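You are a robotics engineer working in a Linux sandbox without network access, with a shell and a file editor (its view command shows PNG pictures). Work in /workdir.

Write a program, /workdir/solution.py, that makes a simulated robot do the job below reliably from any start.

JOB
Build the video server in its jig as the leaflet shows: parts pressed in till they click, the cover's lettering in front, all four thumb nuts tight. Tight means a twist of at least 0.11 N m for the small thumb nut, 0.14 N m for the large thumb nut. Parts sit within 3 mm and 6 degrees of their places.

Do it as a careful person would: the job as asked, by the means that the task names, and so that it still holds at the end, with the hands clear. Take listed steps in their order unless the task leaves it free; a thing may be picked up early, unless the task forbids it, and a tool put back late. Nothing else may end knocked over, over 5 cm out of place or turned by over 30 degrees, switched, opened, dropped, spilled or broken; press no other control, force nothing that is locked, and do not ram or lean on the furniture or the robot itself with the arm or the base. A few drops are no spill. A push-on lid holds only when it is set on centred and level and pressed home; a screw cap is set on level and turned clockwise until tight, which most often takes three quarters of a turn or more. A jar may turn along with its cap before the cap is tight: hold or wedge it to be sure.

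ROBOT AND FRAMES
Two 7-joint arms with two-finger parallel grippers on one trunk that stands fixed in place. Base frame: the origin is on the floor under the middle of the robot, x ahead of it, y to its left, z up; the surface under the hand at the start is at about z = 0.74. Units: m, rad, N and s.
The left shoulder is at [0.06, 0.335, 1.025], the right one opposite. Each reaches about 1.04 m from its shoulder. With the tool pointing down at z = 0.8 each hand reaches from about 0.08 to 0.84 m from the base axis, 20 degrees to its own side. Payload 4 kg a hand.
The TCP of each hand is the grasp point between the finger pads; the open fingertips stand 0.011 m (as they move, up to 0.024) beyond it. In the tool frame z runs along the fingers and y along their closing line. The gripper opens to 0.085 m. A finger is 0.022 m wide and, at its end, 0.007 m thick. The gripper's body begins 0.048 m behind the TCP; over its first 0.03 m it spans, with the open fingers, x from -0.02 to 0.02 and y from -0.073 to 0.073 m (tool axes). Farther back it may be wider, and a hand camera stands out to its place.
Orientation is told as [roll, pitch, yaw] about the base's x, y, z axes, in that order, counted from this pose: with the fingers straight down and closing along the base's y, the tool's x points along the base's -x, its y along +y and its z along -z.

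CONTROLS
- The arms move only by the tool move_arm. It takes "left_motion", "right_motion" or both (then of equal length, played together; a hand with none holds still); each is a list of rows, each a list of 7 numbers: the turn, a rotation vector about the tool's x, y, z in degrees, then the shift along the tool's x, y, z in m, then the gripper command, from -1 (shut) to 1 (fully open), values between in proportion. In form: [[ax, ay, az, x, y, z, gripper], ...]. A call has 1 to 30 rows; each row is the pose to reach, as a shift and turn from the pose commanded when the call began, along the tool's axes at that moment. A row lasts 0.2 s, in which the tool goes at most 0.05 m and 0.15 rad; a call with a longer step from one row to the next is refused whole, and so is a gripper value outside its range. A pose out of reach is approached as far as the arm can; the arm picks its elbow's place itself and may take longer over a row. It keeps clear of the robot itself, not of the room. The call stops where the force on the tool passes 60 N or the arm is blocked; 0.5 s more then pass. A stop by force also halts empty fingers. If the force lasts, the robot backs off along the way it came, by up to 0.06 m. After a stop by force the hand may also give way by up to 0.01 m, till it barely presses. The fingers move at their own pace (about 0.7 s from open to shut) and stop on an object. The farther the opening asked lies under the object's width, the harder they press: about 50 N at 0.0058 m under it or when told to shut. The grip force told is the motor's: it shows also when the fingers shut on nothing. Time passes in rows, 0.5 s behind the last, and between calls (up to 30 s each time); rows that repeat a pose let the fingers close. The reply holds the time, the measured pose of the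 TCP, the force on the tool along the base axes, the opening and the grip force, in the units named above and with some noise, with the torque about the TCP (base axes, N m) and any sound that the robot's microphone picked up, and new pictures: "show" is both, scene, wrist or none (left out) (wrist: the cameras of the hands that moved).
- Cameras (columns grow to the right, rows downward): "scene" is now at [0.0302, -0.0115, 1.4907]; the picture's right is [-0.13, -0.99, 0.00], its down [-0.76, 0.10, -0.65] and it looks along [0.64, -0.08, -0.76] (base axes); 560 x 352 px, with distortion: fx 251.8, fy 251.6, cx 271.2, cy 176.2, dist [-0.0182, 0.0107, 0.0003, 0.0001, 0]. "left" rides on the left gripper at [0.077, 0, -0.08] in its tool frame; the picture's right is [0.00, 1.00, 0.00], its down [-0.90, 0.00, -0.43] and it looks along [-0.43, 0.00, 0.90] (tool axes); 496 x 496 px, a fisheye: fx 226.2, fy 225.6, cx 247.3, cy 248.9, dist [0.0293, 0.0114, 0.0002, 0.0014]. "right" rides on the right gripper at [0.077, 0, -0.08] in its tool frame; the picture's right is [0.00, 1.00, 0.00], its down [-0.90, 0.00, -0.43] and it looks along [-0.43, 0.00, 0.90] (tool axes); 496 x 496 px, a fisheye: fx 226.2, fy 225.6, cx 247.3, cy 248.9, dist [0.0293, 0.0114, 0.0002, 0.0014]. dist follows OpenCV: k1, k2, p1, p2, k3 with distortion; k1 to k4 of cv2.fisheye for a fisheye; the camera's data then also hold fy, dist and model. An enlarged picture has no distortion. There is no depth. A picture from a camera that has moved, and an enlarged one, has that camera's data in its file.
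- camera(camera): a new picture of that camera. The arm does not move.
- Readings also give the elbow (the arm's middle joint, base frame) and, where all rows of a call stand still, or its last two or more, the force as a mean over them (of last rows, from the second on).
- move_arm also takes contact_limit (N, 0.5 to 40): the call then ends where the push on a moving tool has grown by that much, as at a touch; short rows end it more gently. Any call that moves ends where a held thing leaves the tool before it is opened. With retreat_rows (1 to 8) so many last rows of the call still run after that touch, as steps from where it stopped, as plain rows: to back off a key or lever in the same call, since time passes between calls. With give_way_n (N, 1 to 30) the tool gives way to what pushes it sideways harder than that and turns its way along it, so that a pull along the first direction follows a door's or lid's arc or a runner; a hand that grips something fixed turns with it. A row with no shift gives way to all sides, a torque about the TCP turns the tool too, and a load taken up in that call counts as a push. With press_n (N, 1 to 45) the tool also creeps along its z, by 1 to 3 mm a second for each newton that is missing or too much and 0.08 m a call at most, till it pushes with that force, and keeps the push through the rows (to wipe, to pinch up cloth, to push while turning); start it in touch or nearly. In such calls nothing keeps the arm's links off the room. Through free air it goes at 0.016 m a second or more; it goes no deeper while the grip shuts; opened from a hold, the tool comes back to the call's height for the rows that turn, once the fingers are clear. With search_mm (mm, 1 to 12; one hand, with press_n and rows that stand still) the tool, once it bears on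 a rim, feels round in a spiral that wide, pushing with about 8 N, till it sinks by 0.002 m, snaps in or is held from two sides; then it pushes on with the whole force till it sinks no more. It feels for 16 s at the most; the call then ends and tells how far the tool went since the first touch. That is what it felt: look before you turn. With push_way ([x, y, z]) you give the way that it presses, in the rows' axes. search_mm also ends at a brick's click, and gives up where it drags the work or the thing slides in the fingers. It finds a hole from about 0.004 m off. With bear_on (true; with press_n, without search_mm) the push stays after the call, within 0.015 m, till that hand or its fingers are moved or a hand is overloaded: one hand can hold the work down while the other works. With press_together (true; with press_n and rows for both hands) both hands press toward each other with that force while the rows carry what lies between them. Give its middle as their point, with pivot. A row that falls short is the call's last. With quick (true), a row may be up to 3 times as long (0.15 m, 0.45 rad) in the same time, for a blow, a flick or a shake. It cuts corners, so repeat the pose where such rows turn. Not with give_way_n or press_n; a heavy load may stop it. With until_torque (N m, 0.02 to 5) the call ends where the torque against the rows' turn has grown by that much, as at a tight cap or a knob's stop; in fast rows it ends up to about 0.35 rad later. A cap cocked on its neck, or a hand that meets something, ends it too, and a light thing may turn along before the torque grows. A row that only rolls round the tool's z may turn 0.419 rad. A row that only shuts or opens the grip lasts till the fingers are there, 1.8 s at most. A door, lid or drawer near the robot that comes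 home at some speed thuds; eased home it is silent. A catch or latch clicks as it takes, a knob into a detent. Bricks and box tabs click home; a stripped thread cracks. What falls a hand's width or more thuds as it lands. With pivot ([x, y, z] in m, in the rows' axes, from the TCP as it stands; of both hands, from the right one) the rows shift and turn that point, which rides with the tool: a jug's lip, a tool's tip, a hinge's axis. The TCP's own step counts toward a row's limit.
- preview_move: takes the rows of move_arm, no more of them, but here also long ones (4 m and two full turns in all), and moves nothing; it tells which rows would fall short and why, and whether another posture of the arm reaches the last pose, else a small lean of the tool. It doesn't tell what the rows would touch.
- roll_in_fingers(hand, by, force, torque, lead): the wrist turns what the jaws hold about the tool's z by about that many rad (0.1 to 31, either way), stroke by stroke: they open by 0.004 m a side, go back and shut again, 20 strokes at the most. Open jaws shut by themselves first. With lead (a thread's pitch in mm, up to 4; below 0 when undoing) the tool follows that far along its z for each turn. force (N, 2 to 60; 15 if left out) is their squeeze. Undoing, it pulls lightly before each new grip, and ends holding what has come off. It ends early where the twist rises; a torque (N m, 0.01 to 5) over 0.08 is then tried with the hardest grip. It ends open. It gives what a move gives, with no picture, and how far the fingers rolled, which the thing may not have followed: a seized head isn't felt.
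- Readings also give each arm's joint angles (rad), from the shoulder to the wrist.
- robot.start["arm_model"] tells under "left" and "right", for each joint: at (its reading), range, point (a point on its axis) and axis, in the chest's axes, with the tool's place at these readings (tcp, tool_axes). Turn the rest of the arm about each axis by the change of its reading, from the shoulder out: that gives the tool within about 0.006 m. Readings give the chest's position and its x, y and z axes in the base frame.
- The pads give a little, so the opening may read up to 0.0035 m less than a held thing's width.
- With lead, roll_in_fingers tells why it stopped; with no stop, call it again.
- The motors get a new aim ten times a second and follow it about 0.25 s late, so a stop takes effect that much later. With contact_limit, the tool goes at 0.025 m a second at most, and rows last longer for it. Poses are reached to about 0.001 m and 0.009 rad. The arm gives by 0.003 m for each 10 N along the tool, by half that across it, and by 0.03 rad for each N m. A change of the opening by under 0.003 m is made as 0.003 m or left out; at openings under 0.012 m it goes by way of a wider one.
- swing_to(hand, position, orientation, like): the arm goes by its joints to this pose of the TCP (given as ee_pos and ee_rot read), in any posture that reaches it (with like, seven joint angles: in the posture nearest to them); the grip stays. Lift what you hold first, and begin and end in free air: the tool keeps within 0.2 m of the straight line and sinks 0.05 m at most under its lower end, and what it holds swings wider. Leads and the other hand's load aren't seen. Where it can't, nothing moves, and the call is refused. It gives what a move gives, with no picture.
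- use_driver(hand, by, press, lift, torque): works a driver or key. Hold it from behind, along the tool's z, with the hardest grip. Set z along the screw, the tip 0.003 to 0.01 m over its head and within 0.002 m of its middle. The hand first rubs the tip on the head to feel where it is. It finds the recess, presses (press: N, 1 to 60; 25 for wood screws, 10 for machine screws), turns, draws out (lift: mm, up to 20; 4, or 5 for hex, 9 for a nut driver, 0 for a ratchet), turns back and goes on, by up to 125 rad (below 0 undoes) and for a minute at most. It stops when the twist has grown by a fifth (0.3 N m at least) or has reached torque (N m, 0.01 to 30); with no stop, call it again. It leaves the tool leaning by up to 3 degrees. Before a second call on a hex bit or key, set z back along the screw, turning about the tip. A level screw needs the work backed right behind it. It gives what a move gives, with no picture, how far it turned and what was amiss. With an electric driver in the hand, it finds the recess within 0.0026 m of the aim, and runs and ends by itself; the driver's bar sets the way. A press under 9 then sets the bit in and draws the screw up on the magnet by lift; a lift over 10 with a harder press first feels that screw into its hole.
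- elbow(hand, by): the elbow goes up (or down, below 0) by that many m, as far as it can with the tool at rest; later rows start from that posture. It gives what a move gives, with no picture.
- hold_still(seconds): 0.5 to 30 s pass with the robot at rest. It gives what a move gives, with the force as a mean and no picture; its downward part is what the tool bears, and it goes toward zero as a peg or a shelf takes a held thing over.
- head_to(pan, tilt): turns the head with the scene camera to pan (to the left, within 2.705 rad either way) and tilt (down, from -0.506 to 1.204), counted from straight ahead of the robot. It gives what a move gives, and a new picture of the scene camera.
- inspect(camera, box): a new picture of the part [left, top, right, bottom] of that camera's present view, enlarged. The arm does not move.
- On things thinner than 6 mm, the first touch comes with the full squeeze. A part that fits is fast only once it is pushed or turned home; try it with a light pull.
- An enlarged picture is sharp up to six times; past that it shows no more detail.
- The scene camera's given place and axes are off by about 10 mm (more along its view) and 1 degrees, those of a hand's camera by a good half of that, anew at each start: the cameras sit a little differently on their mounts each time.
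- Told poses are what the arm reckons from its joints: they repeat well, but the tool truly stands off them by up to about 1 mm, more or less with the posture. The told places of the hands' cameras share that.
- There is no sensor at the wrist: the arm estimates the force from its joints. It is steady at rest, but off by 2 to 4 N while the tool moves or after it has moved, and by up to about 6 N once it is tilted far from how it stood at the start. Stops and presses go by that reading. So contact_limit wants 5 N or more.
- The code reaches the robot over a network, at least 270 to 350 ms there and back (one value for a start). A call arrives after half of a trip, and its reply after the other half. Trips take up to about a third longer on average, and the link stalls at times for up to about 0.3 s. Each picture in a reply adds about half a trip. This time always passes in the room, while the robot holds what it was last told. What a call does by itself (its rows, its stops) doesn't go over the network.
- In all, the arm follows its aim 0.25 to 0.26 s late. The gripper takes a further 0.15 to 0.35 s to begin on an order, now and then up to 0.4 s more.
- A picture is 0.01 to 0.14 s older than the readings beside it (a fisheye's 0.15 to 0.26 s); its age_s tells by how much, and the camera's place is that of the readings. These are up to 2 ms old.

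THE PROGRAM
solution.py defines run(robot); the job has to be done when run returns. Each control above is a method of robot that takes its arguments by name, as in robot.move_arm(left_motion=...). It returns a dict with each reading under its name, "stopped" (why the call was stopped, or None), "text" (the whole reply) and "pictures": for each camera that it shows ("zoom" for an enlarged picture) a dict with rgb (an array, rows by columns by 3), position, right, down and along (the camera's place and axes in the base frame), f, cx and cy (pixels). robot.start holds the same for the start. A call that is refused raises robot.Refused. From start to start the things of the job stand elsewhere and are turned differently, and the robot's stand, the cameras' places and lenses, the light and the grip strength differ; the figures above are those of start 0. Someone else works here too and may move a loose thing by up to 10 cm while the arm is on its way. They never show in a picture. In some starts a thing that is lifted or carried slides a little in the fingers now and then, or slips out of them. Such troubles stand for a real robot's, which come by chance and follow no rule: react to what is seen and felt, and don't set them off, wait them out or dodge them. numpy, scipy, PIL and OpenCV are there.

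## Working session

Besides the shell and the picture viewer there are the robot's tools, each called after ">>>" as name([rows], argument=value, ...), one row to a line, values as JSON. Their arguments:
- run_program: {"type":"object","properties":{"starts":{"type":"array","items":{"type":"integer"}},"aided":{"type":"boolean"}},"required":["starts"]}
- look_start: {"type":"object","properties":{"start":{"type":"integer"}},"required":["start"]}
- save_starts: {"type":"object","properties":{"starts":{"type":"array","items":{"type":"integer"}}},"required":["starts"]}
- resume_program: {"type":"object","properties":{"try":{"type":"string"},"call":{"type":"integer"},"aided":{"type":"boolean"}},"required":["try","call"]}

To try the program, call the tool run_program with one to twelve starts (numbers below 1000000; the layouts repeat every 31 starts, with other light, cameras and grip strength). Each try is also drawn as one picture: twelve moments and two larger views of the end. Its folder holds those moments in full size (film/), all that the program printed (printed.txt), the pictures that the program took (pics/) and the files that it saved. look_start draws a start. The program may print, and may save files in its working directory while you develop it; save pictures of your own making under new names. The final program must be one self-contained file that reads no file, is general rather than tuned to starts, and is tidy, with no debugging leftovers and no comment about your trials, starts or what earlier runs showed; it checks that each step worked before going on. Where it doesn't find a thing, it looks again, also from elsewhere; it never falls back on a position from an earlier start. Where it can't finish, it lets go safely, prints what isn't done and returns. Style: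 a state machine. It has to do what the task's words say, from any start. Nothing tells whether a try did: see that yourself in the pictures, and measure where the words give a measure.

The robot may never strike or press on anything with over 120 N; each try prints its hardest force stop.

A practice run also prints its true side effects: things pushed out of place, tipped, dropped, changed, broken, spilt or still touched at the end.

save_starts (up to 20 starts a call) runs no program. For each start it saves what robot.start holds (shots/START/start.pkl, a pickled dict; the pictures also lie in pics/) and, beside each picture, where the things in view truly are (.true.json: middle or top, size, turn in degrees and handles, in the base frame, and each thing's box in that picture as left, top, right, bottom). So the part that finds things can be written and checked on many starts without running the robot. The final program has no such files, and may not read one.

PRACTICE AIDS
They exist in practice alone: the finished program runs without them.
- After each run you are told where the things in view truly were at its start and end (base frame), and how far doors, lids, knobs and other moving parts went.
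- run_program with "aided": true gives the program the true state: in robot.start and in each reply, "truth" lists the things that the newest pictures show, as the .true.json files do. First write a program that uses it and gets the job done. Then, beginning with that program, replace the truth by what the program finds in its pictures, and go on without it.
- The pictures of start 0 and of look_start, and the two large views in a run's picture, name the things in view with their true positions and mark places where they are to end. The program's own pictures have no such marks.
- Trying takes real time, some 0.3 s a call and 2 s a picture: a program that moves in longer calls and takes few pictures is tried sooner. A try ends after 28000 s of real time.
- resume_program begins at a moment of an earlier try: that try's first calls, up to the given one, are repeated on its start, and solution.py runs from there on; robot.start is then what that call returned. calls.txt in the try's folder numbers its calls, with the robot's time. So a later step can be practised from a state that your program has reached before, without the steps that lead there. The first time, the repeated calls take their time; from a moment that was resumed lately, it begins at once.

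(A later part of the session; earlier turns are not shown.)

```bash
cd /workdir && ls && wc -l src/*.py && cat dev/drops.py && cat dev/build.py && cat dev/hook.py
```

```text
dev
pics
runs
shots
solution.py
src
start0
tab.py
v
   95 src/a_geom.py
  129 src/b_solid.py
   39 src/c_cam.py
  156 src/d_parts.py
  133 src/e_fit.py
  305 src/f_find.py
   63 src/k_kin.py
  173 src/l_plan.py
  215 src/m_hand.py
   63 src/n_setup.py
  519 src/p_job.py
 1890 total

DROPS=2; MOST_SETBACKS=99; RNG=np.random.default_rng(5)
_align=Job.align
def align(self):
    part,move,hand=self.part,self.move,self.hand
    n=getattr(part,'drops',0)
    if n>=DROPS or move.setbacks or move.target.aside: return _align(self)
    part.drops=n+1; part.setbacks=0; part.failures=[]
    goal=hand.kinematics.within_reach(shifted(move.target.pose@inverse(move.in_hand),move.target.rise*UP))
    path=hand.route(goal,self.scene(part),self.kit[2,3]+np.array(CARRYING_HEIGHTS))
    if path is None: return _align(self)
    k=int(RNG.integers(1,len(path))); a=max(0,k-4); hand.follow(path[:a]); rest=path[a:k+2]
    hand.send(rest,[hand.asked]*(k-a)+[min(0.085,move.width+0.014)]*(len(rest)-k+a))
    L('# FORCED DROP',part.kind.name,'row',k,'of',len(path),'at',apply(inverse(self.kit),apply(path[k]@move.in_hand,part.kind.middle))*1000)
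    part.pose,part.last_place=None,np.r_[hand.pose[:2,3],self.kit[2,3]]
    self.release(7*MM,40*MM); Dev.state='sample0'; old=Dev.truth.pop(part.kind.name,[])
    self.views_of(part.last_place,0.12+0.5*part.kind.radius,0.3,0.3,2)
    ts=[t for t in Dev.truth.get(part.kind.name,[]) if all(np.linalg.norm(np.array(t['centre'])-(apply(self.kit@p.seat,p.kind.middle) if p.seated else p.centre()))>0.006 for p in self.parts if p is not part and p.kind is part.kind and (p.seated or p.pose is not None))]
    if ts:
        t=ts[0]; L('# LANDED',part.kind.name,apply(inverse(self.kit),t['centre'])*1000,'tilt',t['tilt'],'yaw',t['yaw']); Dev.state='sample1'; r=part.kind.radius
        if t['tilt']%90>3 and t['tilt']%90<87 or t['centre'][2]>self.kit[2,3]+part.kind.size.max()/2+0.002 or np.abs(apply(inverse(self.kit),t['centre'])[:2]/[0.07,0.12]).max()<1:
            self.views_of(np.array(t['centre']),1.1*r+0.025,max(0.18,0.12+1.7*r),0.45,3)
    else: L('# LANDED unseen')
    return self.locate
Job.align=align
_locate=Job.locate
def locate(self):
    if self.part.setbacks>6 or (self.part.setbacks>4 and self.part.pose is None):
        L('# GAVE UP',self.part.kind.name); self.part.seated=True; return self.choose
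    return _locate(self)
Job.locate=locate
"""build.py [--stop expr] [--resume run call state] [--extra file]"""
import sys,glob,pickle,base64,zlib
a=sys.argv[1:]; src=''.join(open(f).read() for f in sorted(glob.glob('/workdir/src/*.py')))
tail='\nRESUME=None\nSTOP=None\nLIMIT=%s\n'%(a[a.index('--limit')+1] if '--limit' in a else 2500)
if '--stop' in a: tail+='STOP=lambda J,s: '+a[a.index('--stop')+1]+'\n'
if '--resume' in a:
    i=a.index('--resume'); D=pickle.load(open(f'/workdir/runs/{a[i+1]}/dev.pkl','rb')); call=int(a[i+2])
    key=[k for k in D['states'] if k[0]==call and k[1]==a[i+3]][0]
    tail+='RESUME=%r\n'%base64.b64encode(zlib.compress(pickle.dumps(dict(start=D['start'],call=call,state=key[1],snap=D['states'][key]))))
if '--extra' in a: tail+=open(a[a.index('--extra')+1]).read()
open('/workdir/solution.py','w').write(src+open('/workdir/dev/hook.py').read()+tail)


# ======== development harness
import pickle, traceback, base64, zlib, time as _time
np.set_printoptions(precision=2, suppress=True, linewidth=250)
class Dev:
    job=None; log=None; calls=0; truth={}; views=[]; states={}; t=0
KINDS={k.name:k for k in PLAINEST_FIRST}
def L(*a):
    Dev.log.write(f'[{Dev.calls} {Dev.t:.0f}s] '+' '.join(str(x) for x in a)+'\n'); Dev.log.flush()
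def mmdeg(o): return np.r_[o[:3]*1000,np.degrees(o[3:])]
def terr(part,T):
    c=apply(T,part.kind.middle); ts=[t for t in Dev.truth.get(part.kind.name,[])]
    if not ts: return ''
    t=min(ts,key=lambda t:np.linalg.norm(c-t['centre']))
    return f"err {(c-t['centre'])*1000} tilt {np.degrees(np.arccos(np.clip(T[2,2],-1,1))):.0f}/{t['tilt']}"
def note(what,*a):
    J=Dev.job
    if what=='recognise':
        part,found=a; L('#',what,part.kind.name,' '.join(f'{m:.2f}/{s:.2f}' for m,s,_ in found[:3]),terr(part,found[0][2]) if found else '')
    elif what=='plan':
        part,m=a
        L('# plan',part.kind.name,*((m.hand.name,'tool',m.tool[:3,3]*1000,'z',m.tool[:3,2],'y',m.tool[:3,1],'w',round(m.width*1000,1),'aside' if m.target.aside else '',(inverse(J.kit)@m.target.pose)[:3,3]*1000,'tilts',[round(float(np.degrees(np.arccos(-(T@m.tool)[2,2].clip(-1,1))))) for T in (part.pose,m.target.pose)]) if m else ('NONE',)))
    elif what in('pregrasp','check'):
        part,share,T,v=a; L('#',what,part.kind.name,round(share,2),mmdeg(offset(T,part.pose)),terr(part,T))
    elif what=='in hand':
        part,share,T,exp=a; o=offset(T,exp); R=J.hand.pose[:3,:3]; L('# in hand',part.kind.name,round(share,2),mmdeg(np.r_[o[:3]@R,o[3:]@R]),terr(part,T))
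    elif what=='server':
        L('# server',round(a[0],2),mmdeg(offset(a[1],J.kit)))
    elif what=='pressed':
        h=a[0]; L('# pressed',a[1],mmdeg(a[2]),'F',h.force,'w',h.opening)
    elif what in('down','searched','rolled'):
        L('#',what,a[0].kind.name,mmdeg(a[1]),'F',J.hand.force,'w',J.hand.opening)
    elif what=='turned':
        if PEEK and Dev.calls%3==0: J.robot.camera(camera=J.hand.name)
        t=min(Dev.truth.get(J.part.kind.name,[dict(centre=np.zeros(3),yaw=0)]),key=lambda t:np.linalg.norm(t['centre']-J.part.centre()))
        if PEEK or np.abs(a[0]).max()>1.2: L('# turned',*a,t['centre'],t['yaw'])
    else:
        L('#',what,*[x.kind.name if isinstance(x,Part) else (np.r_[x[:3,3]*1000,np.degrees(turn_of(x))] if isinstance(x,np.ndarray) and x.shape==(4,4) else round(x,4) if isinstance(x,float) else x) for x in a])
class Spy:
    def __init__(self,robot): self._r=robot; self.start=robot.start; self.Refused=robot.Refused
    def __getattr__(self,name):
        f=getattr(self._r,name)
        def call(**k):
            r=f(**k); Dev.calls+=1; Dev.t=r.get('time_s',Dev.t)
            if Dev.t>LIMIT: raise SystemError('time limit')
            if r.get('truth'):
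                by={}
                for t in r['truth']: by.setdefault(t['name'],[]).append(t)
                Dev.truth.update(by)
            opts={a:(np.round(b,2).tolist() if isinstance(b,list) else b) for a,b in k.items() if not a.endswith('_motion') and a not in('box','camera')}
            extra={a:b for a,b in r.items() if a not in self.start and a not in('pictures','truth') and not any(w in a for w in ('mean force','joints allow','times; it','taken','stopped in row','head'))}
            if r.get('stopped') or extra or name=='roll_in_fingers': L('   ',name,opts,(r.get('stopped') or '').replace('the force on the tool changed by as much as was asked','CONTACT').split('; the commanded')[0],extra or '')
            return r
        return call
_look=Hand.look
def look(self,points,border=0.1):
    v=_look(self,points,border); J=Dev.job
    Dev.views.append(dict(call=Dev.calls,state=Dev.state,hand=self.name,jpg=cv2.imencode('.png',v.rgb)[1],f=v.f,cx=v.centre[0],cy=v.centre[1],tool=v.tool,told=v.told,opening=self.opening,cast=self.cast,snap=snapshot(J),truth=dict(Dev.truth)))
    return v
Hand.look=look
_follow=Hand.follow
def follow(self,path,**k):
    ok=_follow(self,path,**k)
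    if not ok and not self.reply['stopped']: L('    short',self.name,mmdeg(offset(self.pose,path[-1])),self.reading('joint angles'),'margin',round(float(self.kinematics.margin(np.array(path)).min()),2))
    return ok
Hand.follow=follow
def snapshot(J):
    m=J.move
    return dict(job={k:v for k,v in J.__dict__.items() if k not in('robot','hands','hand','parts','grasps','part','move','trouble')},hand=J.hands.index(J.hand),part=J.parts.index(J.part) if J.part else None,
        parts=[{k:v for k,v in p.__dict__.items() if k in('pose','seated','fast','worked','setbacks','last_place')} for p in J.parts],
        hands=[{k:v for k,v in h.__dict__.items() if k in('bias','cast','told_mount','mount','asked','posture')} for h in J.hands],loaded=[h.load is not None for h in J.hands],
        move=m and dict({k:v for k,v in m.__dict__.items() if k not in('hand','target')},hand=J.hands.index(m.hand),target=dict(m.target.__dict__)))
def restore(J,s):
    J.__dict__.update(s['job']); J.part=None if s['part'] is None else J.parts[s['part']]; J.hand=J.hands[s.get('hand',1)]
    for p,d in zip(J.parts,s['parts']): p.__dict__.update(d)
    if s['move']:
        J.move=Move.__new__(Move); J.move.__dict__.update(s['move']); J.move.hand=J.hands[s['move']['hand']]; J.move.target=Target(None,0); J.move.target.__dict__.update(s['move']['target'])
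    for h,d,l in zip(J.hands,s['hands'],s['loaded']): h.__dict__.update(d); h.load=J.part.kind.solid.at(J.move.in_hand) if l and 'hand' in s else None
def run(robot):
    Dev.log=open('log.txt','w'); spy=Spy(robot); t0=_time.process_time(); first=robot.start
    if RESUME:
        R=pickle.loads(zlib.decompress(base64.b64decode(RESUME))); spy.start=R['start']; Dev.calls=R['call']
    else: R=None
    for t in first.get('truth',[]): Dev.truth.setdefault(t['name'],[]).append(t)
    base={k:v for k,v in spy.start.items() if k not in('pictures','truth')}
    base['pictures']={k:dict(v,rgb=np.zeros((v['rgb'].shape[0],1),np.uint8)) for k,v in spy.start['pictures'].items()}
    J=Dev.job=Job(spy); state=J.set_up
    if R:
        restore(J,R['snap']); state=getattr(J,R['state']); r=robot.hold_still(seconds=0.5); Dev.calls+=1
        for h in J.hands: h.reply=r; h.aim=h.pose
    try:
        while state:
            Dev.state=state.__name__; Dev.states[Dev.calls,Dev.state]=pickle.loads(pickle.dumps(snapshot(J)))
            if STOP and STOP(J,Dev.state): break
            L('==',Dev.state,J.part.kind.name if J.part else '')
            try: state=state()
            except (Trouble,robot.Refused) as t:
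                L('!! TROUBLE',t); state=J.after(t,state)
    except Exception:
        L(traceback.format_exc()); print(traceback.format_exc()[-600:])
    print('seated',sum(p.seated for p in J.parts),'calls',Dev.calls,'pics',len(Dev.views),'cpu',round(_time.process_time()-t0))
    pickle.dump(dict(views=Dev.views,states=Dev.states,start=base),open('dev.pkl','wb'))
_send=Hand.send
def send(self,poses,*a,**k):
    _send(self,poses,*a,**k); o=mmdeg(offset(self.pose,poses[-1]))
    if TRACE or (np.linalg.norm(o[:3])>2.2 and not self.reply['stopped'] and 'press_n' not in k): L('    off',self.name,len(poses),o,'F',self.force,'w',self.opening,self.reading('grasp_force'))
Hand.send=send
TRACE=False; PEEK=False
```

```bash
cd /workdir && cat src/p_job.py
```

```text
# ---------------------------------------------------------------- the job

THREAD, PITCH = 5 * MM, 0.8 * MM
HOVER = 20 * MM
PLAINEST_FIRST = (COVER, BOARD, CAGE, DISK, POWER, CARD, FAN, SINK, MEMORY, LARGE_NUT, SMALL_NUT)
SURVEY_SPOTS = ((10, 170), (160, 90), (160, 290), (0, 310))
OUTER_SPOTS = ((0, 0), (-170, 90), (-170, 290), (-30, 460), (140, 460))
EMPTY_HEIGHTS, CARRYING_HEIGHTS = (0.13, 0.17, 0.09, 0.06), (0.03, 0.05, 0.07, 0.1, 0.13, 0.17)
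MOST_SETBACKS = 14


class Part:
    """One part of the kit and its seat in the chassis.

    Coming down, it first meets the server at entry above the seat, and is surely in its guide below catch.
    It is fast once it has clicked or has been tightened, and seated once that has been checked by eye."""

    def __init__(self, kind, x, y, z, entry, catch, clicks=True, twist=None):
        self.kind, self.seat, self.entry, self.catch = kind, spot(x, y, z), entry * MM, catch * MM
        self.clicks, self.twist = clicks and not twist, twist
        self.pose = self.last_place = None
        self.fast = self.seated = self.worked = False
        self.setbacks, self.failures = 0, []

    def solid(self):
        return self.kind.solid.at(self.pose)

    def centre(self):
        return apply(self.pose, self.kind.middle)


def leaflet():
    return ([Part(BOARD, 0, 35, 10, 12, 2.5, clicks=False)]
            + [Part(SMALL_NUT, x, y, 11.6, 10.4, 7.5, twist=0.11) for x, y in STUDS[::-1]]
            + [Part(POWER, 8, 76, 11.6, 4.9, 3.7), Part(CARD, -8, -8, 11.6, 6.6, 5.3),
               Part(MEMORY, -42, 21, 11.6, 6.5, 4.8), Part(SINK, -4, 35, 13.5, 4.5, 2.6),
               Part(FAN, -4, 35, 33.5, 5, 3.2), Part(CAGE, 0, -63, 3.6, 5.4, 3.2),
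               Part(DISK, 0, -78, 7.7, 26, 5), Part(DISK, 0, -48, 7.7, 26, 5),
               Part(COVER, 0, 0, 3.3, 95, 2.5, clicks=False)]
            + [Part(LARGE_NUT, x, y, 89, 9, 7, twist=0.14) for x, y in POSTS])


def patch(centre, radius):
    """Points that mark out a level round patch."""
    return centre + radius * np.array([[1, 0, 0], [-1, 0, 0], [0, 1, 0], [0, -1, 0], [0, 0, 0]])


class Job:
    """The state machine. Each state returns the next one, or raises Trouble, which leads to recover()."""

    def __init__(self, robot):
        self.robot = robot
        self.hands = [Hand(robot, 'right'), Hand(robot, 'left')]
        self.hand = self.hands[0]
        self.parts = leaflet()
        self.grasps = functools.lru_cache(None)(Grasps)
        self.kit = self.part = self.move = None
        self.false_starts = 0

    def run(self):
        state = self.set_up
        while state:
            try:
                state = state()
            except (Trouble, ValueError, self.robot.Refused) as trouble:
                state = self.after(trouble, state)

    def after(self, trouble, state):
        """Counts a setback, and tells in which state to go on."""
        print('Trouble:', trouble)
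        if state == self.finish:
            return None
        if self.part is None:
            self.false_starts += 1
            return self.set_up if self.false_starts < 4 else self.finish
        self.part.setbacks += 1
        return self.recover if self.part.setbacks <= MOST_SETBACKS else self.finish

    # what is known

    def server(self):
        return join([CHASSIS.solid] + [part.kind.solid.at(part.seat) for part in self.parts if part.seated])

    def surroundings(self, without=None):
        loose = [part.solid() for part in self.parts
                 if part.pose is not None and not part.seated and part is not without]
        return join([FIXTURES.at(self.kit)] + loose)

    def scene(self, without=None):
        return self.surroundings(without) + self.server().at(self.kit)

    def on_kit(self, x, y):
        return apply(self.kit, np.array([x, y, 0]) * MM)

    def in_seat(self, part):
        """Whether the part stands in its seat or in the guide to it."""
        seat = self.kit @ part.seat
        shift = part.centre() - apply(seat, part.kind.middle)
        angle = math.acos(min(1.0, part.pose[2, 2])) if part.twist else part.kind.apart(part.pose, seat)[1]
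        height = 2.8 * MM if part.fast else part.catch + MM
        return np.linalg.norm(shift[:2]) < 2.8 * MM and -3 * MM < shift[2] < height and angle < 0.1

    def holding(self):
        width = self.move.width
        return self.hand.load is not None and self.hand.opening > max(0.3 * width, width - 4.5 * MM)

    def first_move(self, source, stops, limit, failures=()):
        """The first Move of a way from the source to the seat on which the part is set down so often; or None."""
        part = self.part
        grasps, scene, thread = self.grasps(part.kind), self.scene(part), THREAD if part.twist else 0.0
        if not stops:
            seats = [Target(shifted(T, thread * UP), part.entry - thread + HOVER, coaxial=part.twist is not None)
                     for T in part.kind.alike(self.kit @ part.seat)]
            return plan_move(self.hands, grasps, source, seats, scene, limit, failures)
        for places in places_aside(part.kind, source, self.kit, scene)[:3 if source is part.pose else 2]:
            for _ in range(3):
                move = plan_move(self.hands, grasps, source, places, scene, limit, failures)
                if move is None:
                    break
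                if self.first_move(move.target.pose, stops - 1, limit):
                    return move
                places = [place for place in places if part.kind.apart(place.pose, move.target.pose)[1] > 0.7]
        return None

    # getting about and looking

    def travel(self, hand, goal):
        """Brings this hand to the goal, the other one out of the way first."""
        if hand is not self.hand:
            self.go(self.hand.rest)
            self.hand = hand
        self.go(goal)

    def go(self, goal):
        """Moves the hand to the goal. If its wrist is bent backward, or a joint runs out, it unwinds on the way."""
        hand = self.hand
        scene, heights = (self.scene(self.part), CARRYING_HEIGHTS) if hand.load else (self.scene(), EMPTY_HEIGHTS)
        for unwind in (hand.reading('joint angles')[5] < 0 and not hand.load, True):
            if unwind:
                hand.unwind()
            path = hand.route(goal, scene, self.kit[2, 3] + np.array(heights))
            if path is None:
                raise Trouble('there is no clear way for the hand')
            if hand.follow(path):
                return
            if hand.reply['stopped']:
                break
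        raise Trouble(f'the hand did not get through: {hand.reply["stopped"] or "out of reach"}')

    def views_of(self, centre, radius, distance, slant, count=1):
        """Pictures of a patch by the nearer hand, each from another side."""
        hand = min(self.hands, key=lambda hand: np.linalg.norm(centre - hand.kinematics.shoulder))
        points, views = patch(centre, radius), []
        for _ in range(count):
            vantage = hand.vantage(points, distance, slant, self.scene(self.part), views)
            if vantage is not None:
                self.travel(hand, vantage)
                views.append(hand.look(points, 0.0))
        return views

    def recognise(self, part, views, least_merit):
        known = self.scene(part)
        found = detect([Evidence(view, known + view.hand) for view in views], part.kind, known, part.pose)
        note('recognise', part, found)
        part.pose = found[0][2] if found and found[0][0] > least_merit else None
        if part.pose is not None:
            part.last_place = part.centre()
        return part.pose is not None

    def feel_floor(self, kit):
        """The level of the chassis as the fingertips feel it. After a touch they stand a little over its floor."""
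        hand, floor = self.hand, 2 * CHASSIS.solid.half[0, 2] + 0.5 * MM
        hand.asked = 0.0
        touch = kit @ pose([0, -0.055, floor + tip_depth(0)], tool_rotation(-math.pi / 2))
        self.go(shifted(touch, 8 * MM * UP))
        hand.move(shifted(touch, -8 * MM * UP), step=MM, contact_limit=6)
        touched, level = hand.reply['stopped'], hand.pose[2, 3] - tip_depth(0) - floor
        note('touch', level, hand.force)
        hand.move(shifted(touch, 20 * MM * UP))
        hand.asked = FULL_OPENING
        return level if touched else None

    def measure_in_hand(self, view):
        """Finds where the part sits in the fingers, farther afield if it seems to have slid."""
        part, move, scene = self.part, self.move, self.scene(self.part)
        tips = view.tool @ pose([0, 0, tip_depth(move.width) - 5 * MM])
        expected = view.tool @ move.in_hand
        share, T = fit([view], part.kind.solid, expected, scene, 3 * MM, HELD, tips)
        if share < 0.85 * move.share:
            slides = [shifted(expected, slide * MM * way) for way in (UP, tips[:3, 0]) for slide in (-8, -4, 4)]
            slides += [tips @ spin(angle, ON_Y) @ inverse(tips) @ expected for angle in (-0.25, -0.1, 0, 0.1, 0.25)]
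            slid = max((fit([view], part.kind.solid, U, scene, 4 * MM, SLID, tips) for U in slides), key=lambda f: f[0])
            note('slid', share, slid[0], offset(slid[1], expected) * 1000)
            if slid[0] > share + 0.1:
                share, T = slid
        note('in hand', part, share, T, expected)
        move.in_hand = inverse(view.tool) @ T
        self.hand.load = part.kind.solid.at(move.in_hand)

    def measure_server(self, view, pivot, *held):
        """Finds the server afresh, since the kit can slide on the table. Returns how it has moved."""
        server, others = self.server(), join([self.surroundings(self.part), *held])
        share, kit = fit([view], server, self.kit, others, 3 * MM, IN_JIG, pivot)
        snapped = snap([Evidence(view, others + view.hand)], server, self.kit, 14 * MM, 0.04)[1]
        if gap(snapped @ inverse(self.kit) @ pivot, kit @ inverse(self.kit) @ pivot)[0] > 2.5 * MM:
            slid = fit([view], server, snapped, others, 3 * MM, IN_JIG, pivot)
            note('server slid', share, slid[0], offset(slid[1], kit) * 1000)
            if slid[0] > share + 0.07:
                share, kit = slid
        note('server', share, kit)
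        moved = kit @ inverse(self.kit) if share > 0.35 else np.eye(4)
        self.kit = moved @ self.kit
        return moved

    def straddle(self, start):
        """Brings the open fingers to both sides of a nut, from above unless they are there already."""
        hand = self.hand
        if hand.opening < hand.asked - 3 * MM or hand.pose[2, 3] > start[2, 3] + 4 * MM:
            hand.set_opening(hand.asked)
            hand.rise(max(0.0, (start - hand.pose)[2, 3] + 12 * MM))
            hand.settle(shifted(start, 12 * MM * UP))
            if not hand.move(shifted(start, MM * UP), step=3 * MM, contact_limit=8):
                raise Trouble(f'the fingers met something beside the {self.part.kind.name}')
        hand.settle(start)

    def release(self, play, rise):
        hand = self.hand
        hand.set_opening(min(FULL_OPENING, self.move.width + 2 * play))
        hand.load = self.move = None
        hand.rise(rise, 0.015)

    def let_go(self):
        """Gives up the move, setting down first whatever the hand holds."""
        hand = self.hand
        if self.move is not None and self.move.hand is hand:
            if self.holding():
                hand.move(shifted(hand.pose, -0.3 * UP), step=5 * MM, contact_limit=6)
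            self.release(4 * MM, 30 * MM)
        self.move = None

    # states

    def set_up(self):
        for hand in self.hands:
            hand.move(hand.rest)
            hand.posture = hand.reading('joint angles')
        reply = self.robot.head_to(pan=-0.12 + 0.2 * math.sin(2 * self.false_starts), tilt=0.87)
        self.kit = find_kit(reply['pictures']['scene'])
        note('kit', self.kit)
        if self.kit is None:
            raise Trouble('the kit is not in view')
        return self.tune_cameras

    def tune_cameras(self):
        for hand in self.hands:
            views, hand.bias = [], np.zeros(3)
            for goal in tuning_poses(hand, self.kit):
                self.travel(hand, goal)
                views.append(hand.look(apply(self.kit, patch(np.zeros(3), 0.125) * [0.7, 1, 1]), 0.02))
            hand.cast = np.median([colour_cast(view, paints_seen(view, self.scene() + view.hand), 'mat')
                                   for view in views], 0)
            for view in views:
                view.cast = hand.cast
            _, kit, share = tune(views, hand.told_mount, self.kit)
            note('tuned', hand.name, kit, share)
            if share < 0.5:
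                raise Trouble('the chassis is not where it seemed to be')
            hand.mount, kit, share = tune(views, hand.told_mount, kit, self.feel_floor(kit))
            note('tuned', hand.name, kit, share)
            if hand is self.hands[0]:
                self.kit = kit
            hand.bias = (self.kit - kit)[:3, 3]
            hand.aim = hand.pose
        return self.survey

    def survey(self):
        """Finds all loose parts."""
        sides = self.hand.kinematics.side * np.array([1, -1])
        views = [view for side in sides for x, y in SURVEY_SPOTS
                 for view in self.views_of(self.on_kit(x, side * y), 0.13, 0.31, 0.3)]
        for kind in PLAINEST_FIRST:
            for part in self.parts:
                if part.kind is kind and not part.seated and part is not self.part:
                    self.recognise(part, views, 0.45)
        return self.choose

    def choose(self):
        self.part = next((part for part in self.parts if not part.seated), None)
        return self.locate if self.part else self.finish

    def locate(self):
        """Measures the part from close by."""
        part, radius = self.part, self.part.kind.radius
        if part.setbacks > MOST_SETBACKS:
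            return self.finish
        if part.pose is None:
            return self.search
        views = self.views_of(part.centre(), 1.1 * radius + 0.025, max(0.18, 0.12 + 1.7 * radius), 0.45, 2)
        if not self.recognise(part, views, 0.6):
            raise Trouble(f'the {part.kind.name} is not where it was')
        if self.in_seat(part):
            return self.secure
        part.fast = False
        return self.plan

    def search(self):
        """Looks for the part round its last place, then farther and farther off."""
        part = self.part
        last = self.kit[:3, 3] if part.last_place is None else part.last_place
        if self.recognise(part, self.views_of(last, 0.12 + 0.5 * part.kind.radius, 0.3, 0.3, 2), 0.5):
            return self.locate
        places = {(x, side * y) for x, y in SURVEY_SPOTS + OUTER_SPOTS for side in (1, -1)}
        for x, y in sorted(places, key=lambda place: np.linalg.norm(self.on_kit(*place) - last)):
            if self.recognise(part, self.views_of(self.on_kit(x, y), 0.13, 0.31, 0.3, 2), 0.6):
                return self.locate
        part.setbacks += 2
        raise Trouble(f'the {part.kind.name} is nowhere to be seen')

    def plan(self):
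        """Chooses a grasp that takes the part to its seat, or to the first of as few places on the way as may be."""
        part = self.part
        moves = (self.first_move(part.pose, stops, limit, part.failures) for limit in (7.5, 12) for stops in range(4))
        self.move = next(filter(None, moves), None)
        note('plan', part, self.move)
        if self.move is None:
            raise Trouble(f'there is no way to hold the {part.kind.name}')
        return self.grip

    def grip(self):
        part, move, hand = self.part, self.move, self.move.hand
        scene, at = self.scene(part), part.pose @ move.tool
        openings = [min(FULL_OPENING, move.width + 2 * play * MM) for play in (10, 7, 4)]
        hand.asked = next((o for o in openings if gripper(o).at(at).clearance(scene) > 4 * MM), openings[-1])
        corners = part.solid().corners()
        rise = corners[:, 2].max() - gripper(hand.asked).at(at).corners()[:, 2].min() + 12 * MM
        self.travel(hand, hand.kinematics.within_reach(shifted(at, rise * UP)))
        if hidden_share(apply(hand.pose, hand.mount[:3, 3]), corners, scene) < 0.6:
            view = hand.look(corners, 0.2)
            move.share, T = fit([view], part.kind.solid, part.pose, scene, 3 * MM, LYING)
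            note('pregrasp', part, move.share, T, view)
            if move.share < 0.35 or part.kind.apart(T, part.pose)[0] > 4 * MM:
                raise Trouble(f'the {part.kind.name} has moved')
            part.pose, at = T, T @ move.tool
        graze = 0.8 * MM * (gripper(move.width).at(at).clearance(scene) < MM)
        path = hand.path([shifted(at, rise * UP), shifted(at, -graze * UP)], 4 * MM)
        hand.follow([hand.kinematics.within_reach(T) for T in path], contact_limit=8)
        if gap(hand.pose, at)[0] > 3 * MM:
            raise Trouble(f'the fingers met something on their way to the {part.kind.name}')
        hand.set_opening(0.0)
        note('gripped', part, hand.opening, move.width, hand.reading('grasp_force'))
        move.in_hand = shifted(move.in_hand, (at - hand.pose)[:3, 3] @ at[:3, :3] * [1, 0, 1])
        hand.load = part.kind.solid.at(move.in_hand)
        if not self.holding() or hand.opening > move.width + 2.5 * MM:
            hand.load = None
            raise Trouble(f'the fingers missed the {part.kind.name}')
        if not hand.move(hand.kinematics.within_reach(shifted(at, 12 * MM * UP)), step=4 * MM):
            raise Trouble(f'the {part.kind.name} did not come up')
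        return self.align

    def align(self):
        """Carries the part over its target, and measures both in one picture."""
        part, move, hand, target = self.part, self.move, self.hand, self.move.target
        self.go(hand.kinematics.within_reach(shifted(target.pose @ inverse(move.in_hand), target.rise * UP)))
        solids = hand.load.at(hand.pose) + part.kind.solid.at(target.pose)
        view = hand.look(np.r_[solids.corners(), patch(target.pose[:3, 3], 0.04)], 0.05)
        self.measure_in_hand(view)
        if target.aside:
            return self.set_aside
        target.pose = self.measure_server(view, target.pose, hand.load.at(view.tool)) @ target.pose
        return self.insert

    def lower(self, free):
        """Lowers the part toward its target till it touches, slowly from this height on. Returns the tool's goal."""
        hand, target = self.hand, self.move.target
        home = target.pose @ inverse(self.move.in_hand)
        hand.settle(shifted(home, max(free + 8 * MM, (hand.pose - home)[2, 3] - 12 * MM) * UP))
        hand.move(shifted(home, -6 * MM * UP), step=2.5 * MM, contact_limit=7)
        note('down', self.part, offset(hand.pose, home))
        if not self.holding():
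            raise Trouble(f'the {self.part.kind.name} left the fingers')
        return home

    def set_aside(self):
        part, target = self.part, self.move.target
        home = self.lower(0.0)
        part.pose = shifted(target.pose, (self.hand.pose - home)[:3, 3] * [1, 1, 0])
        part.setbacks += 1
        self.release(6 * MM, 45 * MM)
        return self.locate

    def insert(self):
        """Lowers the part into its guide, feeling round if it meets the rim, and presses it as the grip allows."""
        part, hand, target = self.part, self.hand, self.move.target
        home = self.lower(target.rise - HOVER)
        level = home[2, 3] - (THREAD if part.twist else 0.0)
        first = height = hand.pose[2, 3] - level
        guided = height < part.catch
        if not guided:
            hand.push(12, 3, search_mm=2.5 + 1.5 * min(1, self.move.setbacks + part.setbacks))
            note('searched', part, offset(hand.pose, home))
            height = hand.pose[2, 3] - level
            guided = height < part.catch + (MM if hand.reply['stopped'] or first - height > MM else 0.0)
            hand.ease_off()
        hold = min(45, hand.reading('grasp_force'))
        if part.clicks and height < part.catch + 2 * MM:
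            part.fast = hand.click_in([force for force in (14, 24, 34) if force < hold - 4] + [hold])
        elif not part.twist:
            part.fast = height < part.catch
        if not (guided or part.fast):
            raise Trouble(f'the {part.kind.name} does not go into its place')
        part.pose, part.worked = target.pose, False
        self.release(2.5 * MM, 25 * MM)
        return self.check

    def check(self):
        """A look at the part in its seat. If that leaves a doubt, it is measured afresh."""
        part = self.part
        view = self.hand.look(np.r_[part.solid().corners(), patch(part.centre(), 0.04)], 0.05)
        share, T = fit([view], part.kind.solid, part.pose, self.scene(part), 3 * MM, GUIDED)
        note('check', part, share, T, view)
        part.pose = T
        if share < 0.45 or not self.in_seat(part):
            raise Trouble(f'the {part.kind.name} does not seem to be in its place')
        return self.secure

    def secure(self):
        part = self.part
        if part.fast:
            part.seated = True
            return self.choose
        return self.screw if part.twist else self.press

    def press(self):
        """Pushes the part home with the shut fingertips."""
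        part, hand = self.part, self.hand
        touch = thumb_pose(hand, part, self.scene(part))
        if touch is None:
            raise Trouble(f'there is no room to press the {part.kind.name}')
        hand.asked = 0.0
        self.go(shifted(touch, 14 * MM * UP))
        hand.settle(shifted(touch, 6 * MM * UP))
        hand.move(shifted(touch, -8 * MM * UP), step=2 * MM, contact_limit=6)
        note('down', part, offset(hand.pose, touch))
        clicked = hand.click_in((15, 27, 37, 45, 45) if part.clicks else (20,))
        height = (hand.pose - touch + part.pose - self.kit @ part.seat)[2, 3]
        hand.rise(35 * MM, 0.015)
        part.fast = clicked or height < 1.5 * MM and (part.worked or not part.clicks)
        part.pose, part.worked = shifted(part.pose, (self.kit @ part.seat - part.pose)[2, 3] * UP), True
        if not part.fast:
            raise Trouble(f'the {part.kind.name} did not click')
        return self.check

    def screw(self):
        """Runs the nut down with a light grip, then tightens it till the twist stops the fingers twice running."""
        part, hand = self.part, self.hand
        width, whole = 2 * part.kind.grips[0][1].half[0, 1], 2 * math.pi * THREAD / PITCH
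        part.pose = pose(np.r_[part.pose[:2, 3], (self.kit @ part.seat)[2, 3]])
        start, angle = free_turn(hand, part.pose, part.kind, self.scene(part))
        note('stroke', start, angle)
        if angle < 0.8:
            raise Trouble(f'there is no room to turn the {part.kind.name}')
        hand.asked = width + 6 * MM
        self.go(shifted(start, 16 * MM * UP))
        self.straddle(start)
        if not part.worked:
            part.worked, count = True, math.ceil((whole - 3) / angle)
            for _ in range(count):
                hand.stroke(start, (whole - 3) / count, width - 2.5 * MM, width + 6 * MM)
                note('turned', offset(hand.pose, start)[:3] * 1000, hand.force)
                if hand.reply['stopped']:
                    break
        stops = misses = 0
        for _ in range(math.ceil(whole / min(angle, 2.5))):
            hand.asked = width + 6 * MM
            self.straddle(shifted(start, -0.4 * MM * misses * UP))
            hand.call(self.robot.roll_in_fingers, hand=hand.name, by=min(angle, 2.5), lead=PITCH / MM,
                      torque=2 * part.twist)
            note('rolled', part, offset(hand.pose, start))
            stops, misses = (stops + 1) * ('twist' in str(hand.reply['stopped'])), misses + (hand.opening < width)
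            part.fast = stops > 1 and hand.reply['fingers rolled'] < 0.9
            if part.fast or misses > 2 or stops > 3:
                break
        hand.rise(25 * MM, 0.015)
        if not part.fast:
            raise Trouble(f'the {part.kind.name} did not get tight')
        return self.check

    def recover(self):
        """A part still held is tried again, then put back; one that is lost is looked for under the hand."""
        part, move, hand = self.part, self.move, self.hand
        if move is not None and self.holding():
            move.setbacks += 1
            hand.rise(15 * MM)
            if move.setbacks == 2:
                part.failures.append((hand, part.pose @ move.tool))
                move.target = Target(part.pose, 25 * MM, aside=True)
            if move.setbacks < 4:
                return self.align
        elif move is not None and hand.load is None:
            part.failures.append((move.hand, part.pose @ move.tool))
        if hand.load is not None:
            part.pose, part.last_place = None, np.r_[hand.pose[:2, 3], self.kit[2, 3]]
        self.let_go()
        for view in self.views_of(self.kit[:3, 3], 0.125, 0.28, 0.3):
            self.measure_server(view, self.kit)
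        return self.survey if part.setbacks % 4 == 0 else self.locate

    def finish(self):
        undone = [part.kind.name for part in self.parts if not part.seated]
        print('Not done: ' + ', '.join(undone) if undone else 'The server is built.')
        self.let_go()
        if self.kit is not None:
            self.go(self.hand.rest)


def run(robot):
    Job(robot).run()
```

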